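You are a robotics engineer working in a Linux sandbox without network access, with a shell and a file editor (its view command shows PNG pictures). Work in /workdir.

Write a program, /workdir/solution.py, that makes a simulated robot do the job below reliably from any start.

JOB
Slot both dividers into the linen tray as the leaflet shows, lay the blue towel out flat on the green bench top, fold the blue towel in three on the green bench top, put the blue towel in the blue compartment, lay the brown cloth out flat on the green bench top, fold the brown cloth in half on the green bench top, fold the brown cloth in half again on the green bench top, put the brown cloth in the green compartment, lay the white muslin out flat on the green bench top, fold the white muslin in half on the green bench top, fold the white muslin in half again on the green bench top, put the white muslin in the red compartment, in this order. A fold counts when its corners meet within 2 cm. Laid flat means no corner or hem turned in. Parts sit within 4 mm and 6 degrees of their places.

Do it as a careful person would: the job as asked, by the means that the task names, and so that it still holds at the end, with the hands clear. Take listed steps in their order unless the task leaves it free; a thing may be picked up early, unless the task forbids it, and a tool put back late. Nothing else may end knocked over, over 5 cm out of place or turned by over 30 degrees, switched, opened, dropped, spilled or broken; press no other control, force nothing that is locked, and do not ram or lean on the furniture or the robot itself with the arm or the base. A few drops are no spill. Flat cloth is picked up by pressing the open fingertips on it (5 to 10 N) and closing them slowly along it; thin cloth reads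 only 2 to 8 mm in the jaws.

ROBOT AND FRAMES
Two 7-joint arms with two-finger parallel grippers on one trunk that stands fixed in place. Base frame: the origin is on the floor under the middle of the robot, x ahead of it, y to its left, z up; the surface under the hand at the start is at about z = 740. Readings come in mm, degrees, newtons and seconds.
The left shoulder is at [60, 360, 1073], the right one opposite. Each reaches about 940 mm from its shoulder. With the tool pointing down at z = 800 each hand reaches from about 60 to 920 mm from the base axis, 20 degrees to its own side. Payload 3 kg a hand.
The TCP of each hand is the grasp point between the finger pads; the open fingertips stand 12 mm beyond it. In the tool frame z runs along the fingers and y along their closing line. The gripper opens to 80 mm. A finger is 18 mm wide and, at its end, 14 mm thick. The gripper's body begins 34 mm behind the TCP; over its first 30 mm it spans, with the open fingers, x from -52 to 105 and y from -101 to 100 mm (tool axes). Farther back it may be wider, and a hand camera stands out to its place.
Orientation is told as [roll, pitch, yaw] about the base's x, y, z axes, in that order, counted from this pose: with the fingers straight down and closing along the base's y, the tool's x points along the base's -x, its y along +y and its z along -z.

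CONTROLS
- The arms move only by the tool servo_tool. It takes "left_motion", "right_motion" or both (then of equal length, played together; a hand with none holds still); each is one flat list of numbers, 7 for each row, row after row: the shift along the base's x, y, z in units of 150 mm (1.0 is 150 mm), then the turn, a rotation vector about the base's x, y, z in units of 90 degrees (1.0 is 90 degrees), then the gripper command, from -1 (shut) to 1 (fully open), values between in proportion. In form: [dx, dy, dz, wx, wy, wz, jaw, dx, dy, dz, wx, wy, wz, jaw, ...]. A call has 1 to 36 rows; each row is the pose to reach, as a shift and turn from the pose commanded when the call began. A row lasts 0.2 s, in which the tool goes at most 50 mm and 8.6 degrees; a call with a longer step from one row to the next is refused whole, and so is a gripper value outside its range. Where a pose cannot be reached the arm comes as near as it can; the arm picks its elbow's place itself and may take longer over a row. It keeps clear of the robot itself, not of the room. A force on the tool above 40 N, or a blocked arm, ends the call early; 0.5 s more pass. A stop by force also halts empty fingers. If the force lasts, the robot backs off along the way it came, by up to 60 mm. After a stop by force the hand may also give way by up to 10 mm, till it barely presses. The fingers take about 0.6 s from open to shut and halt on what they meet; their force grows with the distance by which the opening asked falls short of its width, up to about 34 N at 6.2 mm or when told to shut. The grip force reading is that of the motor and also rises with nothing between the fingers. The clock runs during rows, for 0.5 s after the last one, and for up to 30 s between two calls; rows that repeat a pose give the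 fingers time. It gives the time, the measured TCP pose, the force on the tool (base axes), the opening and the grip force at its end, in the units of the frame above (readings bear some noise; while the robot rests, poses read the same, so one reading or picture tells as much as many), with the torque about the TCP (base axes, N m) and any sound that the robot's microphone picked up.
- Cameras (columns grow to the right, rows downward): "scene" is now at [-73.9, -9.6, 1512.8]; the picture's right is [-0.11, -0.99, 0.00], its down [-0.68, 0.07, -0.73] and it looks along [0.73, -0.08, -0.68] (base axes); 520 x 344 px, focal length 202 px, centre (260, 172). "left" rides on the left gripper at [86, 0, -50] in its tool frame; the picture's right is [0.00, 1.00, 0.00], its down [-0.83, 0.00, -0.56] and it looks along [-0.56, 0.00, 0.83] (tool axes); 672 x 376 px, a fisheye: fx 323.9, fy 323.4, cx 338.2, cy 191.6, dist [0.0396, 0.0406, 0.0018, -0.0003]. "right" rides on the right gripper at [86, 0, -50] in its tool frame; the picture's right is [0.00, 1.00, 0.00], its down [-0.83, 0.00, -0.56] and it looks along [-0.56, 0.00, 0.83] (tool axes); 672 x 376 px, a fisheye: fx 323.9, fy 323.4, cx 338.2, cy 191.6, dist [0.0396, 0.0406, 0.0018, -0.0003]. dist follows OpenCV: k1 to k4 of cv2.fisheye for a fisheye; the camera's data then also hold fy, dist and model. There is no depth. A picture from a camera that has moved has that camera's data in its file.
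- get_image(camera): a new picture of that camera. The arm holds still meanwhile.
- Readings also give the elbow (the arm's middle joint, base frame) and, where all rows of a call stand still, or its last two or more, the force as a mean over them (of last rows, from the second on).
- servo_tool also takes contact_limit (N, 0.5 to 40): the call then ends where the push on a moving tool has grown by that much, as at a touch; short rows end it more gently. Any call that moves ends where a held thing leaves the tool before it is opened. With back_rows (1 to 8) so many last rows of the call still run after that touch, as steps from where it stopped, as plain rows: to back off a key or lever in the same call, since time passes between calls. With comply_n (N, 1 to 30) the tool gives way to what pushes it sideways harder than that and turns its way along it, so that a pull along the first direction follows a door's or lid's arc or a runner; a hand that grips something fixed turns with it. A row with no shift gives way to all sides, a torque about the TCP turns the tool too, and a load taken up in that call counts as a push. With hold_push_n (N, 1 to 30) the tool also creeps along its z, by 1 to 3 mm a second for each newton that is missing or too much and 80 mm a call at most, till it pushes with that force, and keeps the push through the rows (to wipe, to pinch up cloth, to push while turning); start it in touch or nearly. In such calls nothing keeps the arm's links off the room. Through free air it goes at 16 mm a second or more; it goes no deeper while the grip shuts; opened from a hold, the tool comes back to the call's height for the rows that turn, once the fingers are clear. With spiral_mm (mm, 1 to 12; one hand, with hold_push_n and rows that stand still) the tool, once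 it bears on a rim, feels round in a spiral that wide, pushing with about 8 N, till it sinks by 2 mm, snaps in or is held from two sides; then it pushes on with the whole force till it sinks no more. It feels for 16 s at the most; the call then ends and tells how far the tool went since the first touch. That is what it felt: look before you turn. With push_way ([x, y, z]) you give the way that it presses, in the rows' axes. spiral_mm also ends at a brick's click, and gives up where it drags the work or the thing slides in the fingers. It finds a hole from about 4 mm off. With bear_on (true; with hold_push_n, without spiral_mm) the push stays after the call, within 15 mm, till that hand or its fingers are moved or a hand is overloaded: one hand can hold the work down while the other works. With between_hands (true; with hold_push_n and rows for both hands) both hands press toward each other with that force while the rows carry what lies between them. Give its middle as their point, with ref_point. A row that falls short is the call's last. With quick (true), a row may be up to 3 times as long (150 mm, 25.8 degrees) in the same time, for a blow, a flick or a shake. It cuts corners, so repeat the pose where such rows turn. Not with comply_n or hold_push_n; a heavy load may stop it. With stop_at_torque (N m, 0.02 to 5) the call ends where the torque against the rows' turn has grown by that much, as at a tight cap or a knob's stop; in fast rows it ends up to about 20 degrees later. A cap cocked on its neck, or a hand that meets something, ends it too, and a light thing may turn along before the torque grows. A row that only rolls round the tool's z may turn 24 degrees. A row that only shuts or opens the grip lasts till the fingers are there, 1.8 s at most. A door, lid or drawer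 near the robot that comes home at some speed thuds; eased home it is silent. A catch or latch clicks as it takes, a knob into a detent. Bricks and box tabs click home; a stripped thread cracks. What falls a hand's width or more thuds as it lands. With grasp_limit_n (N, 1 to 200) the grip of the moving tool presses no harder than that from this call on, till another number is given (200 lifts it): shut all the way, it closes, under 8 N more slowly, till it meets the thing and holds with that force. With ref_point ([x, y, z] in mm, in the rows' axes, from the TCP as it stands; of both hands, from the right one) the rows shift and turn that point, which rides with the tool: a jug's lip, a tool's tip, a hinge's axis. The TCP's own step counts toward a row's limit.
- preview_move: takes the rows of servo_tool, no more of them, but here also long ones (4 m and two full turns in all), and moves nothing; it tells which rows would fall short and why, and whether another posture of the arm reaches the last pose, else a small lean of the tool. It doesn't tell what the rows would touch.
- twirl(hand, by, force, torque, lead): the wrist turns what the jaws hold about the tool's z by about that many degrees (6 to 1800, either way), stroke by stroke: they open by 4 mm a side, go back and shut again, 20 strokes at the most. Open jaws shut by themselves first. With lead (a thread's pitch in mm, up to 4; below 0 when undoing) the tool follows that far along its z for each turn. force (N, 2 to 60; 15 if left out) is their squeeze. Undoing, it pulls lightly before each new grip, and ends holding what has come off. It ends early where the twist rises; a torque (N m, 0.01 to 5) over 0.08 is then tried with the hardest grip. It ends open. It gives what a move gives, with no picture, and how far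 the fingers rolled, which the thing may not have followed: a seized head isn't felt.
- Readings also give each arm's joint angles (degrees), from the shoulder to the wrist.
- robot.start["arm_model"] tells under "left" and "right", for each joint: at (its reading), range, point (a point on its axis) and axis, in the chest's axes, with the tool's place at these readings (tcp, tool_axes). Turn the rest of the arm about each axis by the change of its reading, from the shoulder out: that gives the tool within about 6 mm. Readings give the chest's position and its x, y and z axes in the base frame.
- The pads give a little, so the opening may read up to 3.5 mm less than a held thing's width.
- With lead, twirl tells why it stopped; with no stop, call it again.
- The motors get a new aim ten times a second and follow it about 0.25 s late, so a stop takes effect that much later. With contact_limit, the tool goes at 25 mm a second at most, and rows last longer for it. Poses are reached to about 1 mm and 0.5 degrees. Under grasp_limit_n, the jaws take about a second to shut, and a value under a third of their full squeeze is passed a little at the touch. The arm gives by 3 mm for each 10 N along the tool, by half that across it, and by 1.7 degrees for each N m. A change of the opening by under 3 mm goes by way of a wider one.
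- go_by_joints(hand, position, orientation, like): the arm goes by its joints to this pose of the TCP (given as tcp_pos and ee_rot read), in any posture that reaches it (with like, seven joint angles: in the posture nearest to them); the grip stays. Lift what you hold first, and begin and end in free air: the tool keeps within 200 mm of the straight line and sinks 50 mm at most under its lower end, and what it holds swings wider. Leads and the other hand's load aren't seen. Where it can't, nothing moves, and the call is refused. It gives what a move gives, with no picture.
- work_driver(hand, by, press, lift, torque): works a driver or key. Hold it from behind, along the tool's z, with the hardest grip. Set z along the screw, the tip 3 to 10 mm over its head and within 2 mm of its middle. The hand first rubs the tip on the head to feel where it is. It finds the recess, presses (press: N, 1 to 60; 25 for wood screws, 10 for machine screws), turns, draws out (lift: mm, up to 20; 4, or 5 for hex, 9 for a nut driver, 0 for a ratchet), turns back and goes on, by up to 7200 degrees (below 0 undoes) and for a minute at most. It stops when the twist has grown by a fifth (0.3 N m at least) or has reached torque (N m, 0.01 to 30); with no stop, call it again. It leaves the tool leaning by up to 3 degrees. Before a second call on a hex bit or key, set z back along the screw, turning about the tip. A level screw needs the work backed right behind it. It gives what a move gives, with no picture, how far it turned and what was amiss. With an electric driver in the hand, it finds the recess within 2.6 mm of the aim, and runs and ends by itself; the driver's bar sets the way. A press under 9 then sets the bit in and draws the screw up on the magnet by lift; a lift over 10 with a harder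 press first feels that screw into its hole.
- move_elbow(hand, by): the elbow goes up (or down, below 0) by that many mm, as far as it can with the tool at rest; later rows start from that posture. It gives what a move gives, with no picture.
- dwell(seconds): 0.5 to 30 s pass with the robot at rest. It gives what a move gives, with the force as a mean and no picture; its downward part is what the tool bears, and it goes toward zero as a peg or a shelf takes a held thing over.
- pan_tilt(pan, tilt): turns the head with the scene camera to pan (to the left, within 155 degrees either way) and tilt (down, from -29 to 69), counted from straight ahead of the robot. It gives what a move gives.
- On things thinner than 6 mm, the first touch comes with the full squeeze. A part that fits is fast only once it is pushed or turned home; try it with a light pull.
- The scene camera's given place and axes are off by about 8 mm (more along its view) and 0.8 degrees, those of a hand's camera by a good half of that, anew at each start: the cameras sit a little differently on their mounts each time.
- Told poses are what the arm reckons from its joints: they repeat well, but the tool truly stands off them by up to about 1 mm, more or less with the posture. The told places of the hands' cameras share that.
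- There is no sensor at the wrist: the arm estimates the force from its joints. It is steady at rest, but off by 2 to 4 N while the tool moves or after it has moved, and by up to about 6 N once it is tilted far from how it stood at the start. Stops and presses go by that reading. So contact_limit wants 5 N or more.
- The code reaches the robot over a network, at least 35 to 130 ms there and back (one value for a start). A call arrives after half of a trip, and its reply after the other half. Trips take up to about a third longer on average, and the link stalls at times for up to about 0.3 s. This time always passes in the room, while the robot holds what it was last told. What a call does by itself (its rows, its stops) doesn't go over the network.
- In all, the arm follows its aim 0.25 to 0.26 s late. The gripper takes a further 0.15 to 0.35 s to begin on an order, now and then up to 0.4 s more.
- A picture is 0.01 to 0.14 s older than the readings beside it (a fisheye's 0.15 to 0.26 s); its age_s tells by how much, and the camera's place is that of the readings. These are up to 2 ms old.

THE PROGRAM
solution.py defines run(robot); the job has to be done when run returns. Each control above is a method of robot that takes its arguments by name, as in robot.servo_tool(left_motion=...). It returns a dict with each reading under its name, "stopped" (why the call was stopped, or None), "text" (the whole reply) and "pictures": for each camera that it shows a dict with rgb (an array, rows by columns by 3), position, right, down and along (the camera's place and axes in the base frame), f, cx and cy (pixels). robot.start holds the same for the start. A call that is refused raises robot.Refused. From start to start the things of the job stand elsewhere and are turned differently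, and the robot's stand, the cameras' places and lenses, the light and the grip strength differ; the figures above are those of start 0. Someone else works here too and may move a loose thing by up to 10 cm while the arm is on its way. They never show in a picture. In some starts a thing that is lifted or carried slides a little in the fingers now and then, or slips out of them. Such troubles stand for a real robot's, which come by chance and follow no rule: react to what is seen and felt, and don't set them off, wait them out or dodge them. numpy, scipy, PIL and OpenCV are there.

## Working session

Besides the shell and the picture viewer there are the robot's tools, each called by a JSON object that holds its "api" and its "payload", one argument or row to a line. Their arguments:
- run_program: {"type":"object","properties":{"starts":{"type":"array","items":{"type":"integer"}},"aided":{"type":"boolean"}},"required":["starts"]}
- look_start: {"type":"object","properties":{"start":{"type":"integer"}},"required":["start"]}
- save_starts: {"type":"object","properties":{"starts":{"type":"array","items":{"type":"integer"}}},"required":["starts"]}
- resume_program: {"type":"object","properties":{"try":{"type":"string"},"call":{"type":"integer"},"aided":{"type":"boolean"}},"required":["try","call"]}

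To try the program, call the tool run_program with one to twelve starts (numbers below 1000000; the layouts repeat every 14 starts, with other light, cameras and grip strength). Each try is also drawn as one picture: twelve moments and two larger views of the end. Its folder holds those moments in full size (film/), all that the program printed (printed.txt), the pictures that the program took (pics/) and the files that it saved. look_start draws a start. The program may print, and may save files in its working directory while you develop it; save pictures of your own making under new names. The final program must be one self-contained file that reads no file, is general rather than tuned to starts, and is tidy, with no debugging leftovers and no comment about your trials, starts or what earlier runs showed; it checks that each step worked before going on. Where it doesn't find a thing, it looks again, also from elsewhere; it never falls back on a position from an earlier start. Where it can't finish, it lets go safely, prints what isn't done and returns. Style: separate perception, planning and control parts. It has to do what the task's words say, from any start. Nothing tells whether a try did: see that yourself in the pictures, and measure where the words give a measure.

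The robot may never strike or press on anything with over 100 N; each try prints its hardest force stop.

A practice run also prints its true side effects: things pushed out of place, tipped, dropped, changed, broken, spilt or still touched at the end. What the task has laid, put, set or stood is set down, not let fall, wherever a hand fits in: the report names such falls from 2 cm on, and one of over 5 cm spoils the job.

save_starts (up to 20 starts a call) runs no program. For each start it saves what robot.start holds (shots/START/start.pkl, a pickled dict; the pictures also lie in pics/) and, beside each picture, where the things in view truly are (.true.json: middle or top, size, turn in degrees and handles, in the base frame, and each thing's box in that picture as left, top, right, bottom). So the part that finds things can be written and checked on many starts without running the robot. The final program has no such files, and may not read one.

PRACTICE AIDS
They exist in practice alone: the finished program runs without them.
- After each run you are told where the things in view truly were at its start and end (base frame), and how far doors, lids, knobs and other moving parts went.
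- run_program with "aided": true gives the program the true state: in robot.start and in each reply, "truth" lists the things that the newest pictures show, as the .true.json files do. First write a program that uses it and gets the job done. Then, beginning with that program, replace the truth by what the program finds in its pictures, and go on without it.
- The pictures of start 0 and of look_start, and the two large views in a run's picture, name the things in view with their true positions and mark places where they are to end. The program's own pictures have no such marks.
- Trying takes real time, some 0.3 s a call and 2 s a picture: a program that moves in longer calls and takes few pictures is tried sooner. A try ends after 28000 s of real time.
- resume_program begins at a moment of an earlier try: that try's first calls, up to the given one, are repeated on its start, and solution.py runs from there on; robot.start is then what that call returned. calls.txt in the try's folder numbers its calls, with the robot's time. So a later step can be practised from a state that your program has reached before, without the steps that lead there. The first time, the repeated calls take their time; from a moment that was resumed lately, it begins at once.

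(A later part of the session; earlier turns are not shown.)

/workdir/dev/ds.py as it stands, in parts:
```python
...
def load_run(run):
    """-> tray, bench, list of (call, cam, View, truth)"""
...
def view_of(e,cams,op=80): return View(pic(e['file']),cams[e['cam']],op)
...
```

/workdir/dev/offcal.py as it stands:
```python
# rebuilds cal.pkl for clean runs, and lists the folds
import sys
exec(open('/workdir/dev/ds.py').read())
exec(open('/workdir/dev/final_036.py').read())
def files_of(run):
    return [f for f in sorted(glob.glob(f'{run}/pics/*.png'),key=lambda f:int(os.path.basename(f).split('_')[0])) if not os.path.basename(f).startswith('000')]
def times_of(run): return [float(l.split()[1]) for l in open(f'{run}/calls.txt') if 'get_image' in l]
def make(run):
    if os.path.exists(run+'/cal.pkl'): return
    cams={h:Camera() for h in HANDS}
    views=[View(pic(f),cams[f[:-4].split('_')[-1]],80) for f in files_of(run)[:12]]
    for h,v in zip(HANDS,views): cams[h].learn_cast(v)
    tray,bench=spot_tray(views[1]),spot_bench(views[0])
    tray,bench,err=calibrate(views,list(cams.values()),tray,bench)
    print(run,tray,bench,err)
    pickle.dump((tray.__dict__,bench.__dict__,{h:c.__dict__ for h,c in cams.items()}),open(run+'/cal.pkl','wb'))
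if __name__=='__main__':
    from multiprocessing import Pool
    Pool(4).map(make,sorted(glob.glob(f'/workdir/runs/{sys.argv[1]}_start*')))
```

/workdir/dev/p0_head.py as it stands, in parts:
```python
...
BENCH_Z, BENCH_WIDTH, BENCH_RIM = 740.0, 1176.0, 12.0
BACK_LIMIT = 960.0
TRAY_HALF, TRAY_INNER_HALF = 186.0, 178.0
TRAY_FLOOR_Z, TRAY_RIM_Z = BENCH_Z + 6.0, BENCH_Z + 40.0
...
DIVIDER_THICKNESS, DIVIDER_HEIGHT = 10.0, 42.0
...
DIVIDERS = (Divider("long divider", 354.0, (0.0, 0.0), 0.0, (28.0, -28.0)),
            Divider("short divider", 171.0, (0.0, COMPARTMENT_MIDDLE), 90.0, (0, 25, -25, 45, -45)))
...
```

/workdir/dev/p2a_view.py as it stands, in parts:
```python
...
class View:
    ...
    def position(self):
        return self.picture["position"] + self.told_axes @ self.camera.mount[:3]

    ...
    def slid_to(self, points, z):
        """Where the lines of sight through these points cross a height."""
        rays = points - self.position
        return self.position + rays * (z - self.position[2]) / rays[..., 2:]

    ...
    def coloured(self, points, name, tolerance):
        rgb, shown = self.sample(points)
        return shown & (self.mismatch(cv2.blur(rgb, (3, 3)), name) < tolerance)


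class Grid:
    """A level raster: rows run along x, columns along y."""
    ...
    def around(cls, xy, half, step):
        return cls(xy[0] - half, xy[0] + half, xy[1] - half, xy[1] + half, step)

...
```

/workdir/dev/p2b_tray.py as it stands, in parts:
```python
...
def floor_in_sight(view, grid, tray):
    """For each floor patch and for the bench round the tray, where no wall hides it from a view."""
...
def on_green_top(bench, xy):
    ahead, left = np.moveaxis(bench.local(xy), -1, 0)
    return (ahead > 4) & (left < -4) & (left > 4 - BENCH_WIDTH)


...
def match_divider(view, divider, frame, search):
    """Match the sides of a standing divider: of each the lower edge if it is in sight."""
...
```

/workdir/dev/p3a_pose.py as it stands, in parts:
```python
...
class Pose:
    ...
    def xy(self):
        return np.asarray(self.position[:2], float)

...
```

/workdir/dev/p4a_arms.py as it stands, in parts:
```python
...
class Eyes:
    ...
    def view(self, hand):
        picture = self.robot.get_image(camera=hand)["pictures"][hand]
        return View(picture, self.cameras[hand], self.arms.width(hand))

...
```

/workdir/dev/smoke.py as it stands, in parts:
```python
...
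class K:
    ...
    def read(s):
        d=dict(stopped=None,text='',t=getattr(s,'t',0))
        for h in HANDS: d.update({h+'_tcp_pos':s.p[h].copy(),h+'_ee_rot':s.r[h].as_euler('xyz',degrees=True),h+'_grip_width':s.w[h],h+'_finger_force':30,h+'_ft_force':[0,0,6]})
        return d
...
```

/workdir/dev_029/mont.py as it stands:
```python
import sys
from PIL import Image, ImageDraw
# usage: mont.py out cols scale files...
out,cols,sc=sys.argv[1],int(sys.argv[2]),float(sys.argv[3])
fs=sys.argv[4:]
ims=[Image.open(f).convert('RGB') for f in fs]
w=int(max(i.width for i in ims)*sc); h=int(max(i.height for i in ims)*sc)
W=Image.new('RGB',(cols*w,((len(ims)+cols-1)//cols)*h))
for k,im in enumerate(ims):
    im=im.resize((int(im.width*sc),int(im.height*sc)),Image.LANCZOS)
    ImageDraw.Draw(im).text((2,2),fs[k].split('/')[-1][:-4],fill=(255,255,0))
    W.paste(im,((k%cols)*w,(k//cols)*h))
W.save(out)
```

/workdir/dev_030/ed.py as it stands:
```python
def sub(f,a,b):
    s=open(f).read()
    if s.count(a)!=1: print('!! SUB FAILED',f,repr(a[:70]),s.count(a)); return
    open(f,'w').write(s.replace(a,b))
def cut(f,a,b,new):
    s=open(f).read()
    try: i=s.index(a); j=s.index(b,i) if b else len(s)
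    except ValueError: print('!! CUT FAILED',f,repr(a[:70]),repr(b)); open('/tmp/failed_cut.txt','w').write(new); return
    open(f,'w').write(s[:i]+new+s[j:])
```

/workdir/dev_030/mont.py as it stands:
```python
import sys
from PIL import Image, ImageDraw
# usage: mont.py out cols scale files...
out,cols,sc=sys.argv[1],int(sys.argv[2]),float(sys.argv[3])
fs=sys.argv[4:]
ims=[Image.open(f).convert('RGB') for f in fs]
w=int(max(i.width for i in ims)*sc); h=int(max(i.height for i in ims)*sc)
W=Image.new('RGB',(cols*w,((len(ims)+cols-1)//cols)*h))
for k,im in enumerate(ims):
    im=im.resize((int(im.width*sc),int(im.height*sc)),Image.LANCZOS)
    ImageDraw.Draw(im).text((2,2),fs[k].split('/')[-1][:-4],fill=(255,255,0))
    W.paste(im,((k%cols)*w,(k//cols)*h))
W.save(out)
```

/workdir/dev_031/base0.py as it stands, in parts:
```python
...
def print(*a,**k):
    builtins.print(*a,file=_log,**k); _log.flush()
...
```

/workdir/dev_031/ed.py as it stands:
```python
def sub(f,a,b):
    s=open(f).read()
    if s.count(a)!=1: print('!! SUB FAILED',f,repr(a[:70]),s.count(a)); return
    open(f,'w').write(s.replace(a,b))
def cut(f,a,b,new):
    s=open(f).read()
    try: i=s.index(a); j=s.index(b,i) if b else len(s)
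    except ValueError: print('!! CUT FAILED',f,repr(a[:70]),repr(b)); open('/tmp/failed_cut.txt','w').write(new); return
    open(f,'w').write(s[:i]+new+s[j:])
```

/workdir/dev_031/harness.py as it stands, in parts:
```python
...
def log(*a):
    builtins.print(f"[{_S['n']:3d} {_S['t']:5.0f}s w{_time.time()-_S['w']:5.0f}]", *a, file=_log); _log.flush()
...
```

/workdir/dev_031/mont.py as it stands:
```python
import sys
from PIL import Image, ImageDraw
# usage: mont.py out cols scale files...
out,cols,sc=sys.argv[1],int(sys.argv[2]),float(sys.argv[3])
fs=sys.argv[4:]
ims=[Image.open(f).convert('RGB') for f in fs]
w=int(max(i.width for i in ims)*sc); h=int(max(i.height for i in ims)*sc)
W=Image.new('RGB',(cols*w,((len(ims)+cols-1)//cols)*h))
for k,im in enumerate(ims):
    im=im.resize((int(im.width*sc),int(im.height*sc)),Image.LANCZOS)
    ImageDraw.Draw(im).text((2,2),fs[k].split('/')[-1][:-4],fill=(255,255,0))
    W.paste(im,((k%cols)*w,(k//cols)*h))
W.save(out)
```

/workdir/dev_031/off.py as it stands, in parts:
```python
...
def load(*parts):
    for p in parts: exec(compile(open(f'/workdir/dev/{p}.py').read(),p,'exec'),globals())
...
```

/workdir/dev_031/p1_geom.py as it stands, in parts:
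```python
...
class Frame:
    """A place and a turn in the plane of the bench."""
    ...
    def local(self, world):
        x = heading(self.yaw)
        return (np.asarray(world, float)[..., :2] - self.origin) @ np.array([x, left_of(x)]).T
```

View /tmp/a.png

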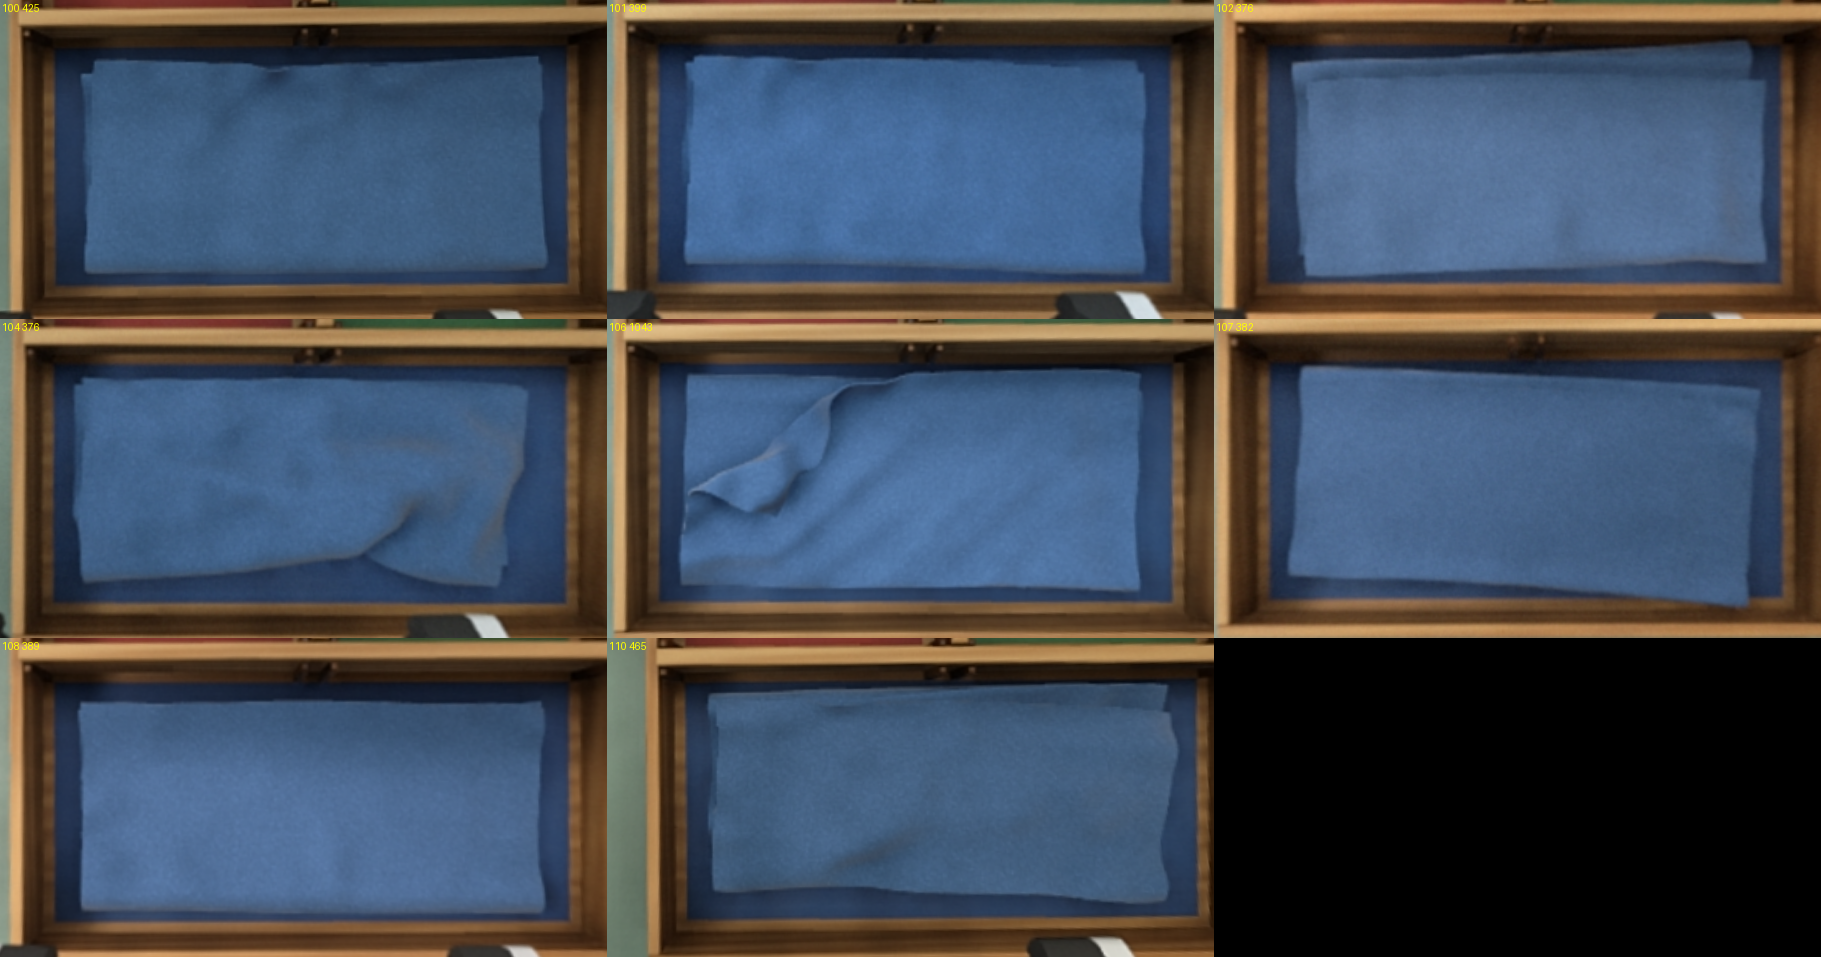

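```bash
cd /workdir; cat dev/p2b_tray.py; P=runs/036_start105/pics; Q=runs/036_start111/pics; ls $P/*.png | sed 's/.*\///' | sed -n '14,26p' | tr '\n' ' ';  ls $Q/*.png | sed 's/.*\///' | sed -n '18,32p' | tr '\n' ' '; python3 dev/mont.py /tmp/a.png 3 1.0 $(ls $P/*.png | sed -n '18p;19p;20p') $(ls $Q/*.png | sed -n '22p;23p;24p')
```

```text
# The tray's frame: x runs from the red compartment to the green one, the blue one lies at -y.
PATCHES = {"red patch": (-PATCH_FAR, -PATCH_NEAR, PATCH_NEAR, PATCH_FAR),
           "green patch": (PATCH_NEAR, PATCH_FAR, PATCH_NEAR, PATCH_FAR),
           "blue patch": (-PATCH_FAR, PATCH_FAR, -PATCH_FAR, -PATCH_NEAR)}


def spot_tray(view):
    """The tray's rough frame from two neighbouring floor patches, or None."""
    grid = Grid(400, 1200, -1000, 700, 4.0)
    points = grid.points(TRAY_FLOOR_Z)
    middles = {}
    for name, (x0, x1, y0, y1) in PATCHES.items():
        least = 0.4 * (x1 - x0) * (y1 - y0) / grid.step ** 2
        parts = blobs(opened(view.coloured(points, name, 0.2), 3), least)
        middles[name] = [grid.xy[part].mean(axis=0) for part in parts]
    for other, direction in (("green patch", 0.0), ("blue patch", -63.4)):
        apart = COMPARTMENT_MIDDLE * (2.0 if other == "green patch" else np.sqrt(5.0))
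        for red, middle in itertools.product(middles["red patch"], middles[other]):
            if abs(dist(red, middle) - apart) < 30:
                turned = Frame(red, bearing(middle - red) - direction)
                return Frame(turned.world([COMPARTMENT_MIDDLE, -COMPARTMENT_MIDDLE]), turned.yaw)
    return None


def match_tray(view, tray, search):
    """Match the edges of the floor patches: first those that run along x, then those along y."""
    eye = tray.local(view.position)
    wall_share = (TRAY_RIM_Z - TRAY_FLOOR_Z) / (view.position[2] - TRAY_FLOOR_Z)
    matches = []
    for axis, (name, box) in itertools.product((0, 1), PATCHES.items()):
        local, normals = along_edges(box_edges(*box)[axis::2], 9.0)
        beyond = local + 2.0 * normals
        clear = np.abs(beyond + wall_share * (eye - beyond)).max(axis=1) < TRAY_INNER_HALF
        matches.append(EdgeMatch(view, tray, TRAY_FLOOR_Z, local[clear], normals[clear],
                                 name, "wood", search))
    return matches


def floor_in_sight(view, grid, tray):
    """For each floor patch and for the bench round the tray, where no wall hides it from a view."""
    points = grid.points(TRAY_FLOOR_Z)
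    ends = tray.local(np.array([view.slid_to(points, z) for z in (BENCH_Z, TRAY_FLOOR_Z + DIVIDER_HEIGHT)]))
    floors = {name: np.all((ends > (x0, y0)) & (ends < (x1, y1)), axis=(0, -1))
              for name, (x0, x1, y0, y1) in PATCHES.items()}
    floors["bench"] = np.all(np.abs(ends) > TRAY_HALF + 4, axis=0).any(axis=-1)
    shown = view.sample(points)[1]
    return {name: floor & shown for name, floor in floors.items()}


def on_green_top(bench, xy):
    ahead, left = np.moveaxis(bench.local(xy), -1, 0)
    return (ahead > 4) & (left < -4) & (left > 4 - BENCH_WIDTH)


def spot_bench(view):
    """The frame at the near left corner of the green top, x pointing away; or None."""
    grid = Grid(350, 950, -500, 900, 3.0)
    parts = blobs(opened(view.coloured(grid.points(BENCH_Z), "bench", 0.085), 3), 4000)
    if not parts:
        return None
    green = grid.xy[parts[0]]

    def corner(yaw):
        turned = Frame(np.zeros(2), yaw)
        local = turned.local(green)
        near, left = np.percentile(local[:, 0], 0.2), np.percentile(local[:, 1], 99.9)
        return np.sum(local[:, 0] < near + 15), Frame(turned.world([near, left]), yaw)

    return max(map(corner, np.arange(-20, 20.1, 0.5)), key=lambda c: c[0])[1]


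def match_bench(view, bench, search):
    local, normals = along_edges([((0, 0), (0, -1100)), ((550, 0), (0, 0))], 12.0)
    near = np.linalg.norm(bench.world(local) - view.position[:2], axis=1) < 550
    return [EdgeMatch(view, bench, BENCH_Z, local[near], normals[near], "bench", "wood", search)]


def calibrate(views, cameras, tray, bench):
    """Fit the cameras' mounts, the tray and the bench to the edges in many views.

    The mounts are written into `cameras`. Also gives the median error in pixels.
    """
    mount_spread = np.tile(Camera.MOUNT_SPREAD, len(cameras))

    def unpack(p):
        for camera, mount in zip(cameras, np.split(p[6:], len(cameras))):
            camera.mount = mount
        return Frame(p[0:2], p[2]), Frame(p[3:5], p[5])

    def errors(p):
        tray, bench = unpack(p)
        return np.concatenate([m.errors(tray) for m in on_tray]
                              + [m.errors(bench) for m in on_bench] + [0.3 * p[6:] / mount_spread])

    p = np.concatenate([tray.origin, [tray.yaw], bench.origin, [bench.yaw]]
                       + [camera.mount for camera in cameras])
    for search in (20.0, 8.0, 3.0):
        tray, bench = unpack(p)
        on_tray = [m for view in views for m in match_tray(view, tray, search)]
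        on_bench = [m for view in views for m in match_bench(view, bench, search)]
        p = robust_fit(errors, p, search / 8)
    return (*unpack(p), float(np.median(np.abs(errors(p)))))


def fit_frame(frame, match):
    """Refine a frame by the edges that `match(frame, search)` finds.

    Also gives, for each match, how many of its points agree.
    """
    for search in (14.0, 14.0, 6.0, 2.5):
        matches, start = match(frame, search), np.append(frame.origin, frame.yaw)

        def errors(p):
            return np.concatenate([m.errors(Frame(p[:2], p[2])) for m in matches]
                                  + [0.2 * (p - start)])

        p = robust_fit(errors, start, search / 6)
        frame = Frame(p[:2], p[2])
    return frame, np.array([np.sum(np.abs(m.errors(frame)) < 1.2) for m in matches])


def find_tray(view, last_seen):
    """The tray's exact frame; None unless its edges agree in both directions."""
    def support(fit):
        return fit[1].reshape(2, -1).sum(axis=1).min()

    starts = filter(None, (last_seen, spot_tray(view)))
    best = max((fit_frame(start, partial(match_tray, view)) for start in starts), key=support)
    log("support", support(best))  # DEV
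    return best[0] if support(best) >= 20 else None


def spot_divider(view, divider, tray, bench):
    """The rough frame of a divider that stands on the bench, x along it; or None."""
    grid = Grid(500, 1100, -900, 600, 3.0)
    points = grid.points(BENCH_Z + DIVIDER_HEIGHT / 2)
    wood = on_green_top(bench, grid.xy) & view.coloured(points, "wood", 0.25)
    for z in (BENCH_Z, TRAY_RIM_Z):
        wood &= np.abs(tray.local(view.slid_to(points, z))).max(axis=-1) > TRAY_HALF + 4
    half, best = divider.length / 2, (0.6, None)
    offsets = Grid.around((0, 0), 3 * (half // 3 + 14) + 1.5, 3.0).xy + 1.5
    for yaw in np.arange(-90, 90, 2.0):
        along, across = np.abs(np.moveaxis(Frame(np.zeros(2), yaw).local(offsets), -1, 0))
        core = (along < half) & (across < 3.5)
        flanks = (along < half) & (np.abs(across - 27) < 4)
        ends = (np.abs(along - half - 26) < 10) & (across < 5)
        kernel = core / core.sum() - flanks / flanks.sum() - ends / ends.sum()
        score = cv2.filter2D(wood.astype(np.float32), -1, kernel, borderType=cv2.BORDER_CONSTANT)
        if score.max() > best[0]:
            best = score.max(), Frame(grid.xy[score > score.max() - 0.005].mean(axis=0), yaw)
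    return best[1]


def match_divider(view, divider, frame, search):
    """Match the sides of a standing divider: of each the lower edge if it is in sight."""
    eye, matches = frame.local(view.position), []
    for side in (-1, 1):
        ends = side * np.array([(1, 1), (-1, 1)]) * (divider.length / 2, DIVIDER_THICKNESS / 2)
        local, normals = along_edges([ends], 6.0)
        plain = np.abs(local[:, 0]) > 16
        z = BENCH_Z if (eye - local[0]) @ normals[0] > 0 else BENCH_Z + DIVIDER_HEIGHT
        matches.append(EdgeMatch(view, frame, z, local[plain], normals[plain], "wood", "bench", search))
    return matches


def slid_to_ends(view, divider, frame):
    """The frame, slid along a standing divider till its ends show best; None if neither shows."""
    step, half = 0.5, divider.length / 2
    along = np.arange(-half - 45, half + 45.1, step)
    top = frame.world(np.stack(np.meshgrid(along, (-2.0, 0.0, 2.0)), axis=-1))
    rgb, shown = view.sample(at_height(top, BENCH_Z + DIVIDER_HEIGHT))
    wood = np.array(TINT["wood"])
    share = (np.clip(2.5 * (view.tint(rgb) @ wood) / (wood @ wood) - 0.45, 0.0, 1.0) * shown).mean(axis=0)

    def contrast(shift):
        beyond = np.abs(along - shift) - half
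        return share[(beyond < 0) & (beyond > -14)].mean() - 0.7 * share[(beyond > 0) & (beyond < 7)].mean()

    shift = max(np.arange(-36, 36.1, step), key=contrast)
    return Frame(frame.world([shift, 0.0]), frame.yaw) if contrast(shift) > 0.5 else None


def find_divider(view, divider, tray, bench):
    """The exact frame of a standing divider, from a view from above it; or None."""
    rough = spot_divider(view, divider, tray, bench)
    if rough is None:
        return None
    frame, agreeing = fit_frame(rough, partial(match_divider, view, divider))
    log("agreeing", agreeing)  # DEV
    return slid_to_ends(view, divider, frame) if agreeing.sum() >= divider.length / 6 else None


def hides_floor(view, divider, tray, beyond):
    """For both halves of a divider's place, how much of the floor patch behind it is hidden.

    It is looked at from the red compartment's side, past a line that far beyond the top's middle.
    """
    frame = Frame(tray.world(divider.place), tray.yaw + divider.turn)
    along = np.outer((-1, 1), np.linspace(0.15, 0.33, 12) * divider.length)
    local = np.stack([along, np.full_like(along, -beyond)], axis=-1)
    rgb, shown = view.sample(at_height(frame.world(local), TRAY_FLOOR_Z + DIVIDER_HEIGHT))
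    return 1 - np.mean(shown & (view.mismatch(rgb, "green patch" if divider.turn else "blue patch") < 0.25), axis=1)


def stands_over_slots(view, divider, tray):
    return hides_floor(view, divider, tray, 0.0).min() > 0.7


def sits_in_slots(view, divider, tray):
    """Whether the divider stands in its place, and no higher than it should."""
    return stands_over_slots(view, divider, tray) and hides_floor(view, divider, tray, DIVIDER_THICKNESS + 1).max() < 0.5
020_left.png 021_right.png 025_right.png 028_right.png 030_right.png 042_right.png 044_right.png 047_right.png 049_right.png 053_right.png 055_right.png 058_right.png 060_right.png 030_right.png 045_right.png 049_right.png 051_right.png 054_right.png 064_right.png 068_right.png 070_right.png 073_right.png 078_right.png 081_right.png 084_right.png 086_right.png 091_right.png 095_right.png 
```

View /tmp/a.png

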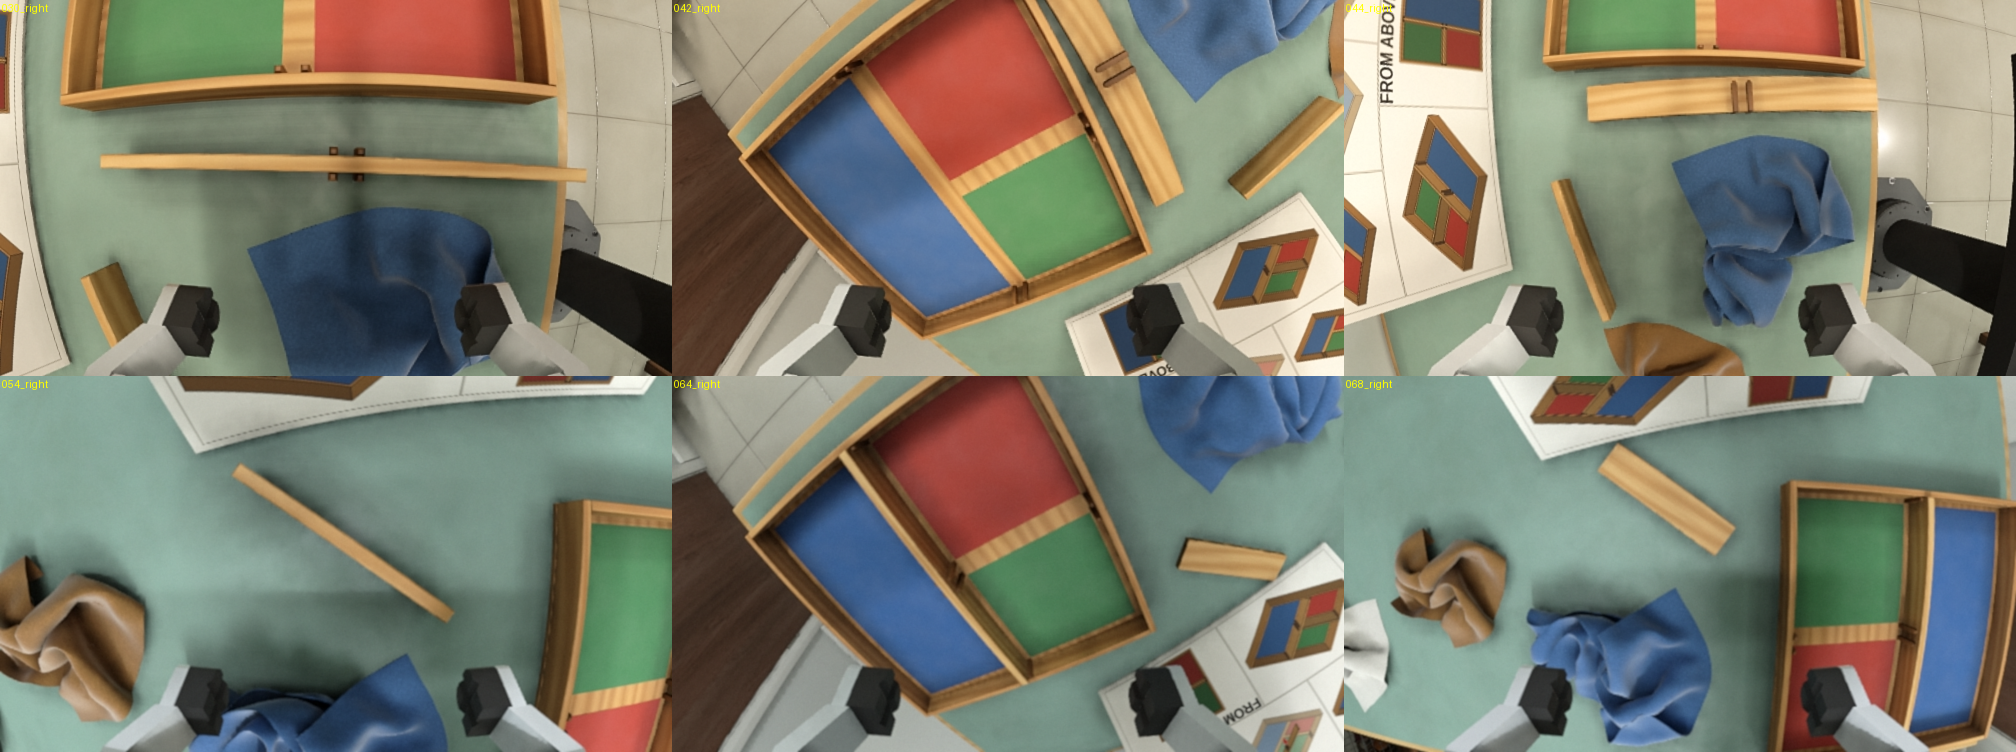

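```bash
cd /workdir; cat > /tmp/w.py <<'E'
import re,glob
Y=[]
for d in sorted(glob.glob('runs/03[01235]_start*')):
    for l in open(d+'/log.txt',errors='ignore'):
        if ' clamp {' in l:
            w=re.findall(r"'(left|right)': \([\d.]+, [\d.]+, array\(\[ *([-\d.]+) *, *([-\d.]+)",l)
            if len(w)==2: Y.append((round(float(w[1][2])),round(float(w[0][2]))))
print(len(Y),sorted(y[0] for y in Y)[:30], sorted(y[1] for y in Y)[-20:])
E
python3 /tmp/w.py; grep -h -a "fell short" runs/03[1235]_start*/log.txt | cut -c1-120 | head; cat dev/p1_geom.py dev/e_n.py dev/build.sh; cat dev/harness.py | head -70; sed -n 1,115p dev/p2c_cloth.py
```

```text
212 [-206, -204, -204, -204, -204, -204, -203, -203, -202, -202, -202, -201, -201, -200, -200, -200, -199, -198, -192, -172, -171, -171, -170, -170, -170, -170, -170, -170, -170, -169] [122, 122, 122, 125, 126, 127, 129, 130, 130, 130, 132, 132, 133, 133, 133, 133, 134, 134, 134, 136]
[257   449s w 1296] SETBACK the left hand fell short
[302   532s w 1393] SETBACK the left hand fell short


# ----------------------------------------------------------------------------------------------
# Geometry
# ----------------------------------------------------------------------------------------------

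UP = np.array([0.0, 0.0, 1.0])
FINGERS_DOWN = np.diag([-1.0, 1.0, -1.0])


def unit(v):
    v = np.asarray(v, float)
    return v / max(np.linalg.norm(v), 1e-9)


def heading(degrees):
    return np.array([np.cos(np.radians(degrees)), np.sin(np.radians(degrees))])


def bearing(v):
    return float(np.degrees(np.arctan2(v[1], v[0])))


def left_of(v):
    return np.array([-v[1], v[0]])


def wrap(angle, period=360.0):
    return (angle + period / 2) % period - period / 2


def dist(a, b):
    return float(np.linalg.norm(np.asarray(a, float) - np.asarray(b, float)))


def logistic(odds):
    return float(1 / (1 + np.exp(-odds)))


def at_height(xy, z):
    xy = np.asarray(xy, float)
    return np.concatenate([xy[..., :2], np.full(xy.shape[:-1] + (1,), z)], axis=-1)


def rotation(vector_degrees):
    return Rotation.from_rotvec(np.asarray(vector_degrees, float), degrees=True).as_matrix()


def fit_line(points):
    """The middle of the points, and their direction from the first toward the last."""
    middle = points.mean(axis=0)
    direction = np.linalg.svd(points - middle, full_matrices=False)[2][0]
    return middle, direction if direction @ (points[-1] - points[0]) >= 0 else -direction


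@dataclass
class Frame:
    """A place and a turn in the plane of the bench."""
    origin: np.ndarray
    yaw: float

    def world(self, local):
        local, x = np.asarray(local, float), heading(self.yaw)
        return self.origin + local[..., :1] * x + local[..., 1:2] * left_of(x)

    def local(self, world):
        x = heading(self.yaw)
        return (np.asarray(world, float)[..., :2] - self.origin) @ np.array([x, left_of(x)]).T
def put_away(place, cloth): pass
#!/bin/bash
# build.sh EXPERIMENT.py  -> development build;  build.sh final -> clean file
cd /workdir/dev
if [ "$1" = final ]; then cat p[0-9]*.py | grep -v '# DEV$' > ../solution.py
else (cat p[0-9]*.py | sed 's/^def run(robot)/def main(robot)/'; cat harness.py; cat "$@" </dev/null) > ../solution.py; fi
python3 -m py_compile ../solution.py && wc -l ../solution.py
import builtins, time as _time, traceback
_log = open('log.txt', 'w'); _T = {}; _S = dict(n=0, t=0.0, w=_time.time())
np.set_printoptions(precision=1, suppress=True, linewidth=220)
def log(*a):
    builtins.print(f"[{_S['n']:3d} {_S['t']:5.0f}s w{_time.time()-_S['w']:5.0f}]", *a, file=_log); _log.flush()
def truth(name, key=None):
    t = _T.get(name)
    if t is None: return None
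    if key: return np.array(t[key])
    if 'own_corners' in t: return (np.array(t['own_corners']).astype(int).tolist(), t.get('lies_open'), t.get('top_z'))
    return {k: t[k] for k in ('centre', 'yaw', 'tilt') if k in t}
class Spy:
    def __init__(s, r): s._r = r; s.start = r.start; s.Refused = r.Refused; s._t(r.start)
    def _t(s, r):
        tr = r.get('truth')
        if tr is not None:
            for t in (tr['things'] if isinstance(tr, dict) else tr): _T[t['name']] = t
    def __getattr__(s, name):
        f = getattr(s._r, name)
        def g(**k):
            try: r = f(**k)
            except s.Refused as e:
                log('REFUSED', name, e); raise
            _S['n'] += 1; s._t(r)
            if name == 'get_image':
                if _T: builtins.print(_S['n'], k['camera'], __import__('json').dumps({n: t for n, t in _T.items() if 'own_corners' in t or 'divider' in n}), file=_tl); _tl.flush()
            elif 't' in r:
                _S['t'] = r['t']
                hs = [h for h in HANDS if h + '_motion' in k]
                builtins.print(f"   . {_S['n']:3d} {r['t']:6.1f}", name if name != 'servo_tool' else len(k[hs[0] + '_motion']) // 7, {a: b for a, b in k.items() if 'motion' not in a} or '',
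                    *[f"{h[0]}{np.array(r[h+'_tcp_pos'])}{np.array(r[h+'_ee_rot']).round()} F{np.array(r[h+'_ft_force']).round()} w{r[h+'_grip_width']} g{r[h+'_finger_force']:.0f}" for h in hs], ('STOP ' + r['stopped'][:110]) if r['stopped'] else '', file=_log); _log.flush()
            return r
        return g
_tl = open('truth.txt', 'w')
def run(robot):
    try: main(Spy(robot))
    except Exception:
        log(traceback.format_exc()); builtins.print(traceback.format_exc()[-600:])
    log('END')


@dataclass(eq=False)
class Tip:
    """A place where a cloth's outline juts out. It may be a corner, or the end of a fold."""
    xy: np.ndarray
    index: int
    inward: np.ndarray
    edges: dict
    angle: float
    bluntness: float
    runs: tuple
    mottle: float
    parallax: float

    @property
    def chance(self):
        """How likely this is an own corner: those are square or keen, crisp, even and low."""
        return logistic(np.interp(self.angle, (42, 60, 88, 110, 150), (5.0, 3.2, 2.5, 0.7, -1.2))
                        - 0.4 * min(self.bluntness, 6) - 0.8 * np.log(12 * self.mottle + 0.25)
                        - 0.55 * np.log1p(self.parallax))


def colour_share(view, points, colour):
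    """How fully each point shows the cloth's colour rather than the bench's or another cloth's."""
    rgb, shown = view.sample(points)
    rgb = cv2.GaussianBlur(rgb, (0, 0), 0.7)
    tints, own = view.tint(rgb), np.array(TINT[colour])
    share = np.clip(tints @ own / (own @ own), 0.0, 1.0)
    rivals = np.min([np.linalg.norm(tints - TINT[other], axis=-1) * (1.6 if other == "white" else 1.0)
                     for other in CLOTH_COLOURS if other != colour], axis=0)
    mine = np.linalg.norm(tints - share[..., None] * own, axis=-1)
    share[rivals < mine * (1.6 if colour == "white" else 1.0)] = 0.0
    return share, shown, rgb.sum(axis=-1)


class Outline:
    """What a cloth covers of a level surface, as far as all views agree on it."""
    STEP = 2.0

    def __init__(self, grid, mask, shares, brightness):
        self.grid, self.mask, self.shares, self.brightness = grid, mask, shares, brightness
        self.area = mask.sum() * grid.step ** 2
        self.middle = grid.xy[mask].mean(axis=0)
        self.depth = ndimage.distance_transform_edt(mask) * grid.step
        self.rim = self._trace_rim()

    @classmethod
    def find(cls, views, colour, grid, allowed, z=BENCH_Z + 1):
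        shares, shown, brightness = zip(*(colour_share(v, grid.points(z), colour) for v in views))
        shares = [np.where(seen, share, 1.0) for share, seen in zip(shares, shown)]
        covered = (np.min(shares, axis=0) > 0.45) & np.any(shown, axis=0) & allowed
        cores = blobs(opened(covered, 7), 3000 / grid.step ** 2)
        if not cores:
            return None
        mask = ndimage.binary_dilation(cores[0], iterations=8, mask=opened(covered, 2) | cores[0])
        mask = ndimage.binary_fill_holes(mask)
        middle = at_height(grid.xy[mask].mean(axis=0), z)
        nearest = np.argmin([dist(view.position, middle) for view in views])
        return cls(grid, mask, shares, brightness[nearest])

    def _trace_rim(self):
        """Evenly spaced points round the cloth, anticlockwise."""
        fine = cv2.resize(self.mask.astype(np.float32), None, fx=3, fy=3, interpolation=cv2.INTER_LINEAR)
        contours = cv2.findContours((fine > 0.4).astype(np.uint8), cv2.RETR_EXTERNAL,
                                    cv2.CHAIN_APPROX_NONE)[0]
        cells = max(contours, key=len)[:, 0, ::-1].astype(float)
        points = self.grid.first + ndimage.gaussian_filter1d(cells - 1, 2.5, axis=0,
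                                                             mode="wrap") * self.grid.step / 3
        loop = np.vstack([points, points[:1]])
        along = np.append(0.0, np.cumsum(np.linalg.norm(np.diff(loop, axis=0), axis=1)))
        steps = np.arange(0.0, along[-1] - self.STEP / 2, self.STEP)
        return np.stack([np.interp(steps, along, loop[:, k]) for k in (0, 1)], axis=1)

    def stretch(self, index, first, last):
        """The rim's points from `first` to `last` mm on from a point of it."""
        way = 1 if last >= first else -1
        offsets = np.arange(round(first / self.STEP), round(last / self.STEP) + way, way)
        return self.rim[(index + offsets) % len(self.rim)]

    def straight_run(self, index, way, tolerance=2.5):
        """How far the rim runs straight on from a point."""
        length = 16.0
        while length < 420:
            points = self.stretch(index, 6 * way, (length + 6) * way)
            if np.abs((points - points[0]) @ left_of(unit(points[-1] - points[0]))).max() > tolerance:
                break
            length += 6
        return length

    def tips(self):
        ahead, behind = (np.roll(self.rim, k, axis=0) - self.rim for k in (-9, 9))
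        turn = 180 - np.degrees(np.arctan2(ahead[:, 0] * behind[:, 1] - ahead[:, 1] * behind[:, 0],
                                           np.sum(ahead * behind, axis=1))) % 360
        peaks = (turn == ndimage.maximum_filter1d(turn, 19, mode="wrap")) & (turn > 28)
        return [self._tip(index) for index in np.flatnonzero(peaks)]

    def _tip(self, index):
        (a, u), (b, v) = (fit_line(self.stretch(index, 6 * way, 30 * way)) for way in (1, -1))
        inward = unit(left_of(u) - left_of(v)) if u @ v < 0 else unit(u + v)
        xy = self.rim[index]
        bluntness = (abs((xy - a) @ left_of(u)) + abs((xy - b) @ left_of(v))) / 2
        near = np.linalg.norm(self.grid.xy - xy, axis=-1) < 45
        inside = self.brightness[near & (self.depth > 4.5)]
        mottle = inside.std() / inside.mean() if len(inside) > 5 else 1.0
        disputed = near & (np.ptp(self.shares, axis=0) > 0.5)
        return Tip(xy, index, inward, {1: u, -1: v}, float(np.degrees(np.arccos(np.clip(u @ v, -1, 1)))), bluntness,
                   (self.straight_run(index, 1), self.straight_run(index, -1)), mottle,
                   disputed.sum() * self.grid.step ** 2 / 90)

    def foothold(self, way):
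        """A spot well inside the cloth: near its edge toward `way`, or its middle if that is zero."""
        spots = self.grid.xy[self.depth >= min(30.0 if any(way) else 55.0, self.depth.max() - 2)] - self.middle
        merit = spots @ way - 0.8 * np.abs(spots @ left_of(way)) - 0.1 * np.linalg.norm(spots, axis=1)
        return self.middle + spots[np.argmax(merit)]
```

```bash
cd /workdir/dev; cat > /tmp/x.py <<'E'
from ed import *
# ---- perception
cut('p2b_tray.py','def spot_divider(','def match_divider(','''def best_match(grid, raster, length, pattern, least):
    """The frame in which a pattern fits a raster best, or None if it scores less than `least`.

    `pattern(beyond, across)` gives (weight, area) pairs, from how far points lie beyond the ends
    of a bar of this length, and how far to its side.
    """
    offsets, best = Grid.around((0, 0), 3 * (length // 6 + 14) + 1.5, 3.0).xy + 1.5, (least, None)
    for yaw in np.arange(-90, 90, 2.0):
        along, across = np.abs(np.moveaxis(Frame(np.zeros(2), yaw).local(offsets), -1, 0))
        kernel = sum(weight * area / area.sum() for weight, area in pattern(along - length / 2, across))
        score = cv2.filter2D(raster.astype(np.float32), -1, kernel, borderType=cv2.BORDER_CONSTANT)
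        if score.max() > best[0]:
            best = score.max(), Frame(grid.xy[score > score.max() - 0.005].mean(axis=0), yaw)
    log("match", best)  # DEV
    return best[1]


def spot_divider(view, divider, tray, bench):
    """The rough frame of a divider that stands on the bench, x along it; or None."""
    def pattern(beyond, across):
        return ((1, (beyond < 0) & (across < 3.5)), (-1, (beyond < 0) & (np.abs(across - 27) < 4)),
                (-1, (np.abs(beyond - 26) < 10) & (across < 5)))

    grid = Grid(500, 1100, -900, 600, 3.0)
    points = grid.points(BENCH_Z + DIVIDER_HEIGHT / 2)
    wood = on_green_top(bench, grid.xy) & view.coloured(points, "wood", 0.25)
    for z in (BENCH_Z, TRAY_RIM_Z):
        wood &= np.abs(tray.local(view.slid_to(points, z))).max(axis=-1) > TRAY_HALF + 4
    return best_match(grid, wood, divider.length, pattern, 0.6)


def spot_lying_divider(view, divider, tray, bench):
    """The frame of a divider that lies on its side on the bench, or in or on the tray; or None.

    Wood counts for it and all else against it, except where there is wood anyway.
    """
    def pattern(beyond, across):
        outside = np.maximum(beyond, across - DIVIDER_HEIGHT / 2)
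        return ((1, outside < 0), (-0.4, (outside > 1) & (outside < 11)))

    grid = Grid(440, 1040, -900, 600, 3.0)
    points = grid.points(BENCH_Z + DIVIDER_THICKNESS + 2)
    floors = floor_in_sight(view, grid, tray)
    floors["bench"] &= on_green_top(bench, grid.xy) & (grid.xy[..., 0] < BACK_LIMIT + 30)
    evidence = np.any(list(floors.values()), axis=0) * (2.0 * view.coloured(points, "wood", 0.25) - 1)
    return best_match(grid, evidence, divider.length, pattern, 0.72)


''')
E
PYTHONPATH=. python3 /tmp/x.py; cat > t_ly.py <<'E'
import sys
__name__='x'
exec(open('/workdir/dev/offcal.py').read())
def log(*a): global LAST; LAST=a[1][0]
load('p2b_tray')
import functools
_bm=best_match
def best_match(g,r,l,p,least): return _bm(g,r,l,p,0.0)
for run,di,a,b in (('036_start105',0,12,24),('036_start111',1,16,26),('036_start100',0,12,15),('036_start100',1,16,19),('036_start108',1,16,19)):
    tray,bench,cams,es=load_run('/workdir/runs/'+run)
    if di: tray=Frame(tray.origin+[4,-2],tray.yaw)
    for e in es[a:b]:
        v=view_of(e,cams); t=time.time()
        f=spot_lying_divider(v,DIVIDERS[di],tray,bench); s=LAST
        print(run,e['file'][-13:],v.position.round(),'%.2f'%s,f and f.origin.round(1),f and f.yaw,'%.1fs'%(time.time()-t))
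E
python3 t_ly.py
```

```text
036_start105 025_right.png [ 786. -276. 1120.] 0.44 [873.5 -87. ] -70.0 0.5s
036_start105 028_right.png [ 756. -577.  979.] 0.12 [ 773.3 -573. ] 0.0 0.5s
036_start105 030_right.png [ 727. -341.  980.] 0.23 [ 781.4 -405. ] 0.0 0.5s
036_start105 042_right.png [ 629. -417. 1071.] 0.92 [ 723.5 -354. ] 4.0 0.5s
036_start105 044_right.png [ 786. -276. 1120.] 1.25 [ 719. -354.] 4.0 0.5s
036_start105 047_right.png [ 756. -577.  979.] 0.12 [ 773.3 -573. ] 0.0 0.4s
036_start105 049_right.png [ 731. -349. 1015.] 1.24 [ 719. -354.] 4.0 0.5s
036_start105 053_right.png [ 629. -417. 1070.] 0.92 [ 720.5 -354. ] 2.0 0.5s
036_start105 055_right.png [ 786. -276. 1121.] 1.25 [ 719. -354.] 4.0 0.5s
036_start105 058_right.png [ 755. -576.  979.] 0.12 [ 773.3 -573. ] 0.0 0.5s
036_start105 060_right.png [ 725. -351.  979.] 1.24 [ 719. -354.] 2.0 0.5s
036_start105 064_right.png [ 629. -417. 1071.] 0.91 [ 720.5 -354. ] 2.0 0.5s
036_start111 049_right.png [ 881. -277. 1122.] 0.91 [818.  69.] 30.0 0.5s
036_start111 051_right.png [ 760. -484.  984.] 0.29 [ 786.5 -388.5] 0.0 0.5s
036_start111 054_right.png [ 913. -210.  983.] 0.74 [827.   76.5] -60.0 0.5s
036_start111 064_right.png [ 625. -416. 1072.] 1.31 [ 923. -255.] 54.0 0.5s
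036_start111 068_right.png [ 880. -277. 1123.] 1.31 [ 926. -255.] 54.0 0.5s
036_start111 070_right.png [ 761. -485.  983.] 0.44 [ 923. -261.] 54.0 0.5s
036_start111 073_right.png [ 927. -253. 1018.] 1.31 [ 929. -255.] 52.0 0.5s
036_start111 078_right.png [ 626. -416. 1072.] 1.31 [ 923. -255.] 54.0 0.5s
036_start111 081_right.png [ 880. -277. 1123.] 1.32 [ 926. -255.] 54.0 0.6s
036_start111 084_right.png [ 761. -485.  982.] 0.43 [ 923. -264.] 52.0 0.5s
036_start100 025_right.png [ 788. -274. 1122.] 0.35 [ 789.5 -402. ] 0.0 0.5s
036_start100 027_right.png [ 759. -574.  981.] 0.12 [ 774. -570.] 0.0 0.5s
036_start100 030_right.png [ 790. -335.  982.] 0.28 [ 803. -402.] 0.0 0.5s
036_start100 050_right.png [ 881. -275. 1122.] 0.88 [830.   55.5] -56.0 0.5s
036_start100 052_right.png [ 762. -484.  982.] 0.29 [ 789.5 -387. ] 0.0 0.6s
036_start100 055_right.png [ 916. -186.  982.] 0.84 [827.   55.5] -50.0 0.6s
036_start108 049_right.png [ 879. -272. 1126.] 0.88 [773.   52.5] -68.0 0.5s
036_start108 051_right.png [ 759. -480.  986.] 0.68 [ 914.  -217.5] -82.0 0.6s
036_start108 054_right.png [ 906. -199.  986.] 0.79 [749. 102.] -62.0 0.6s
```

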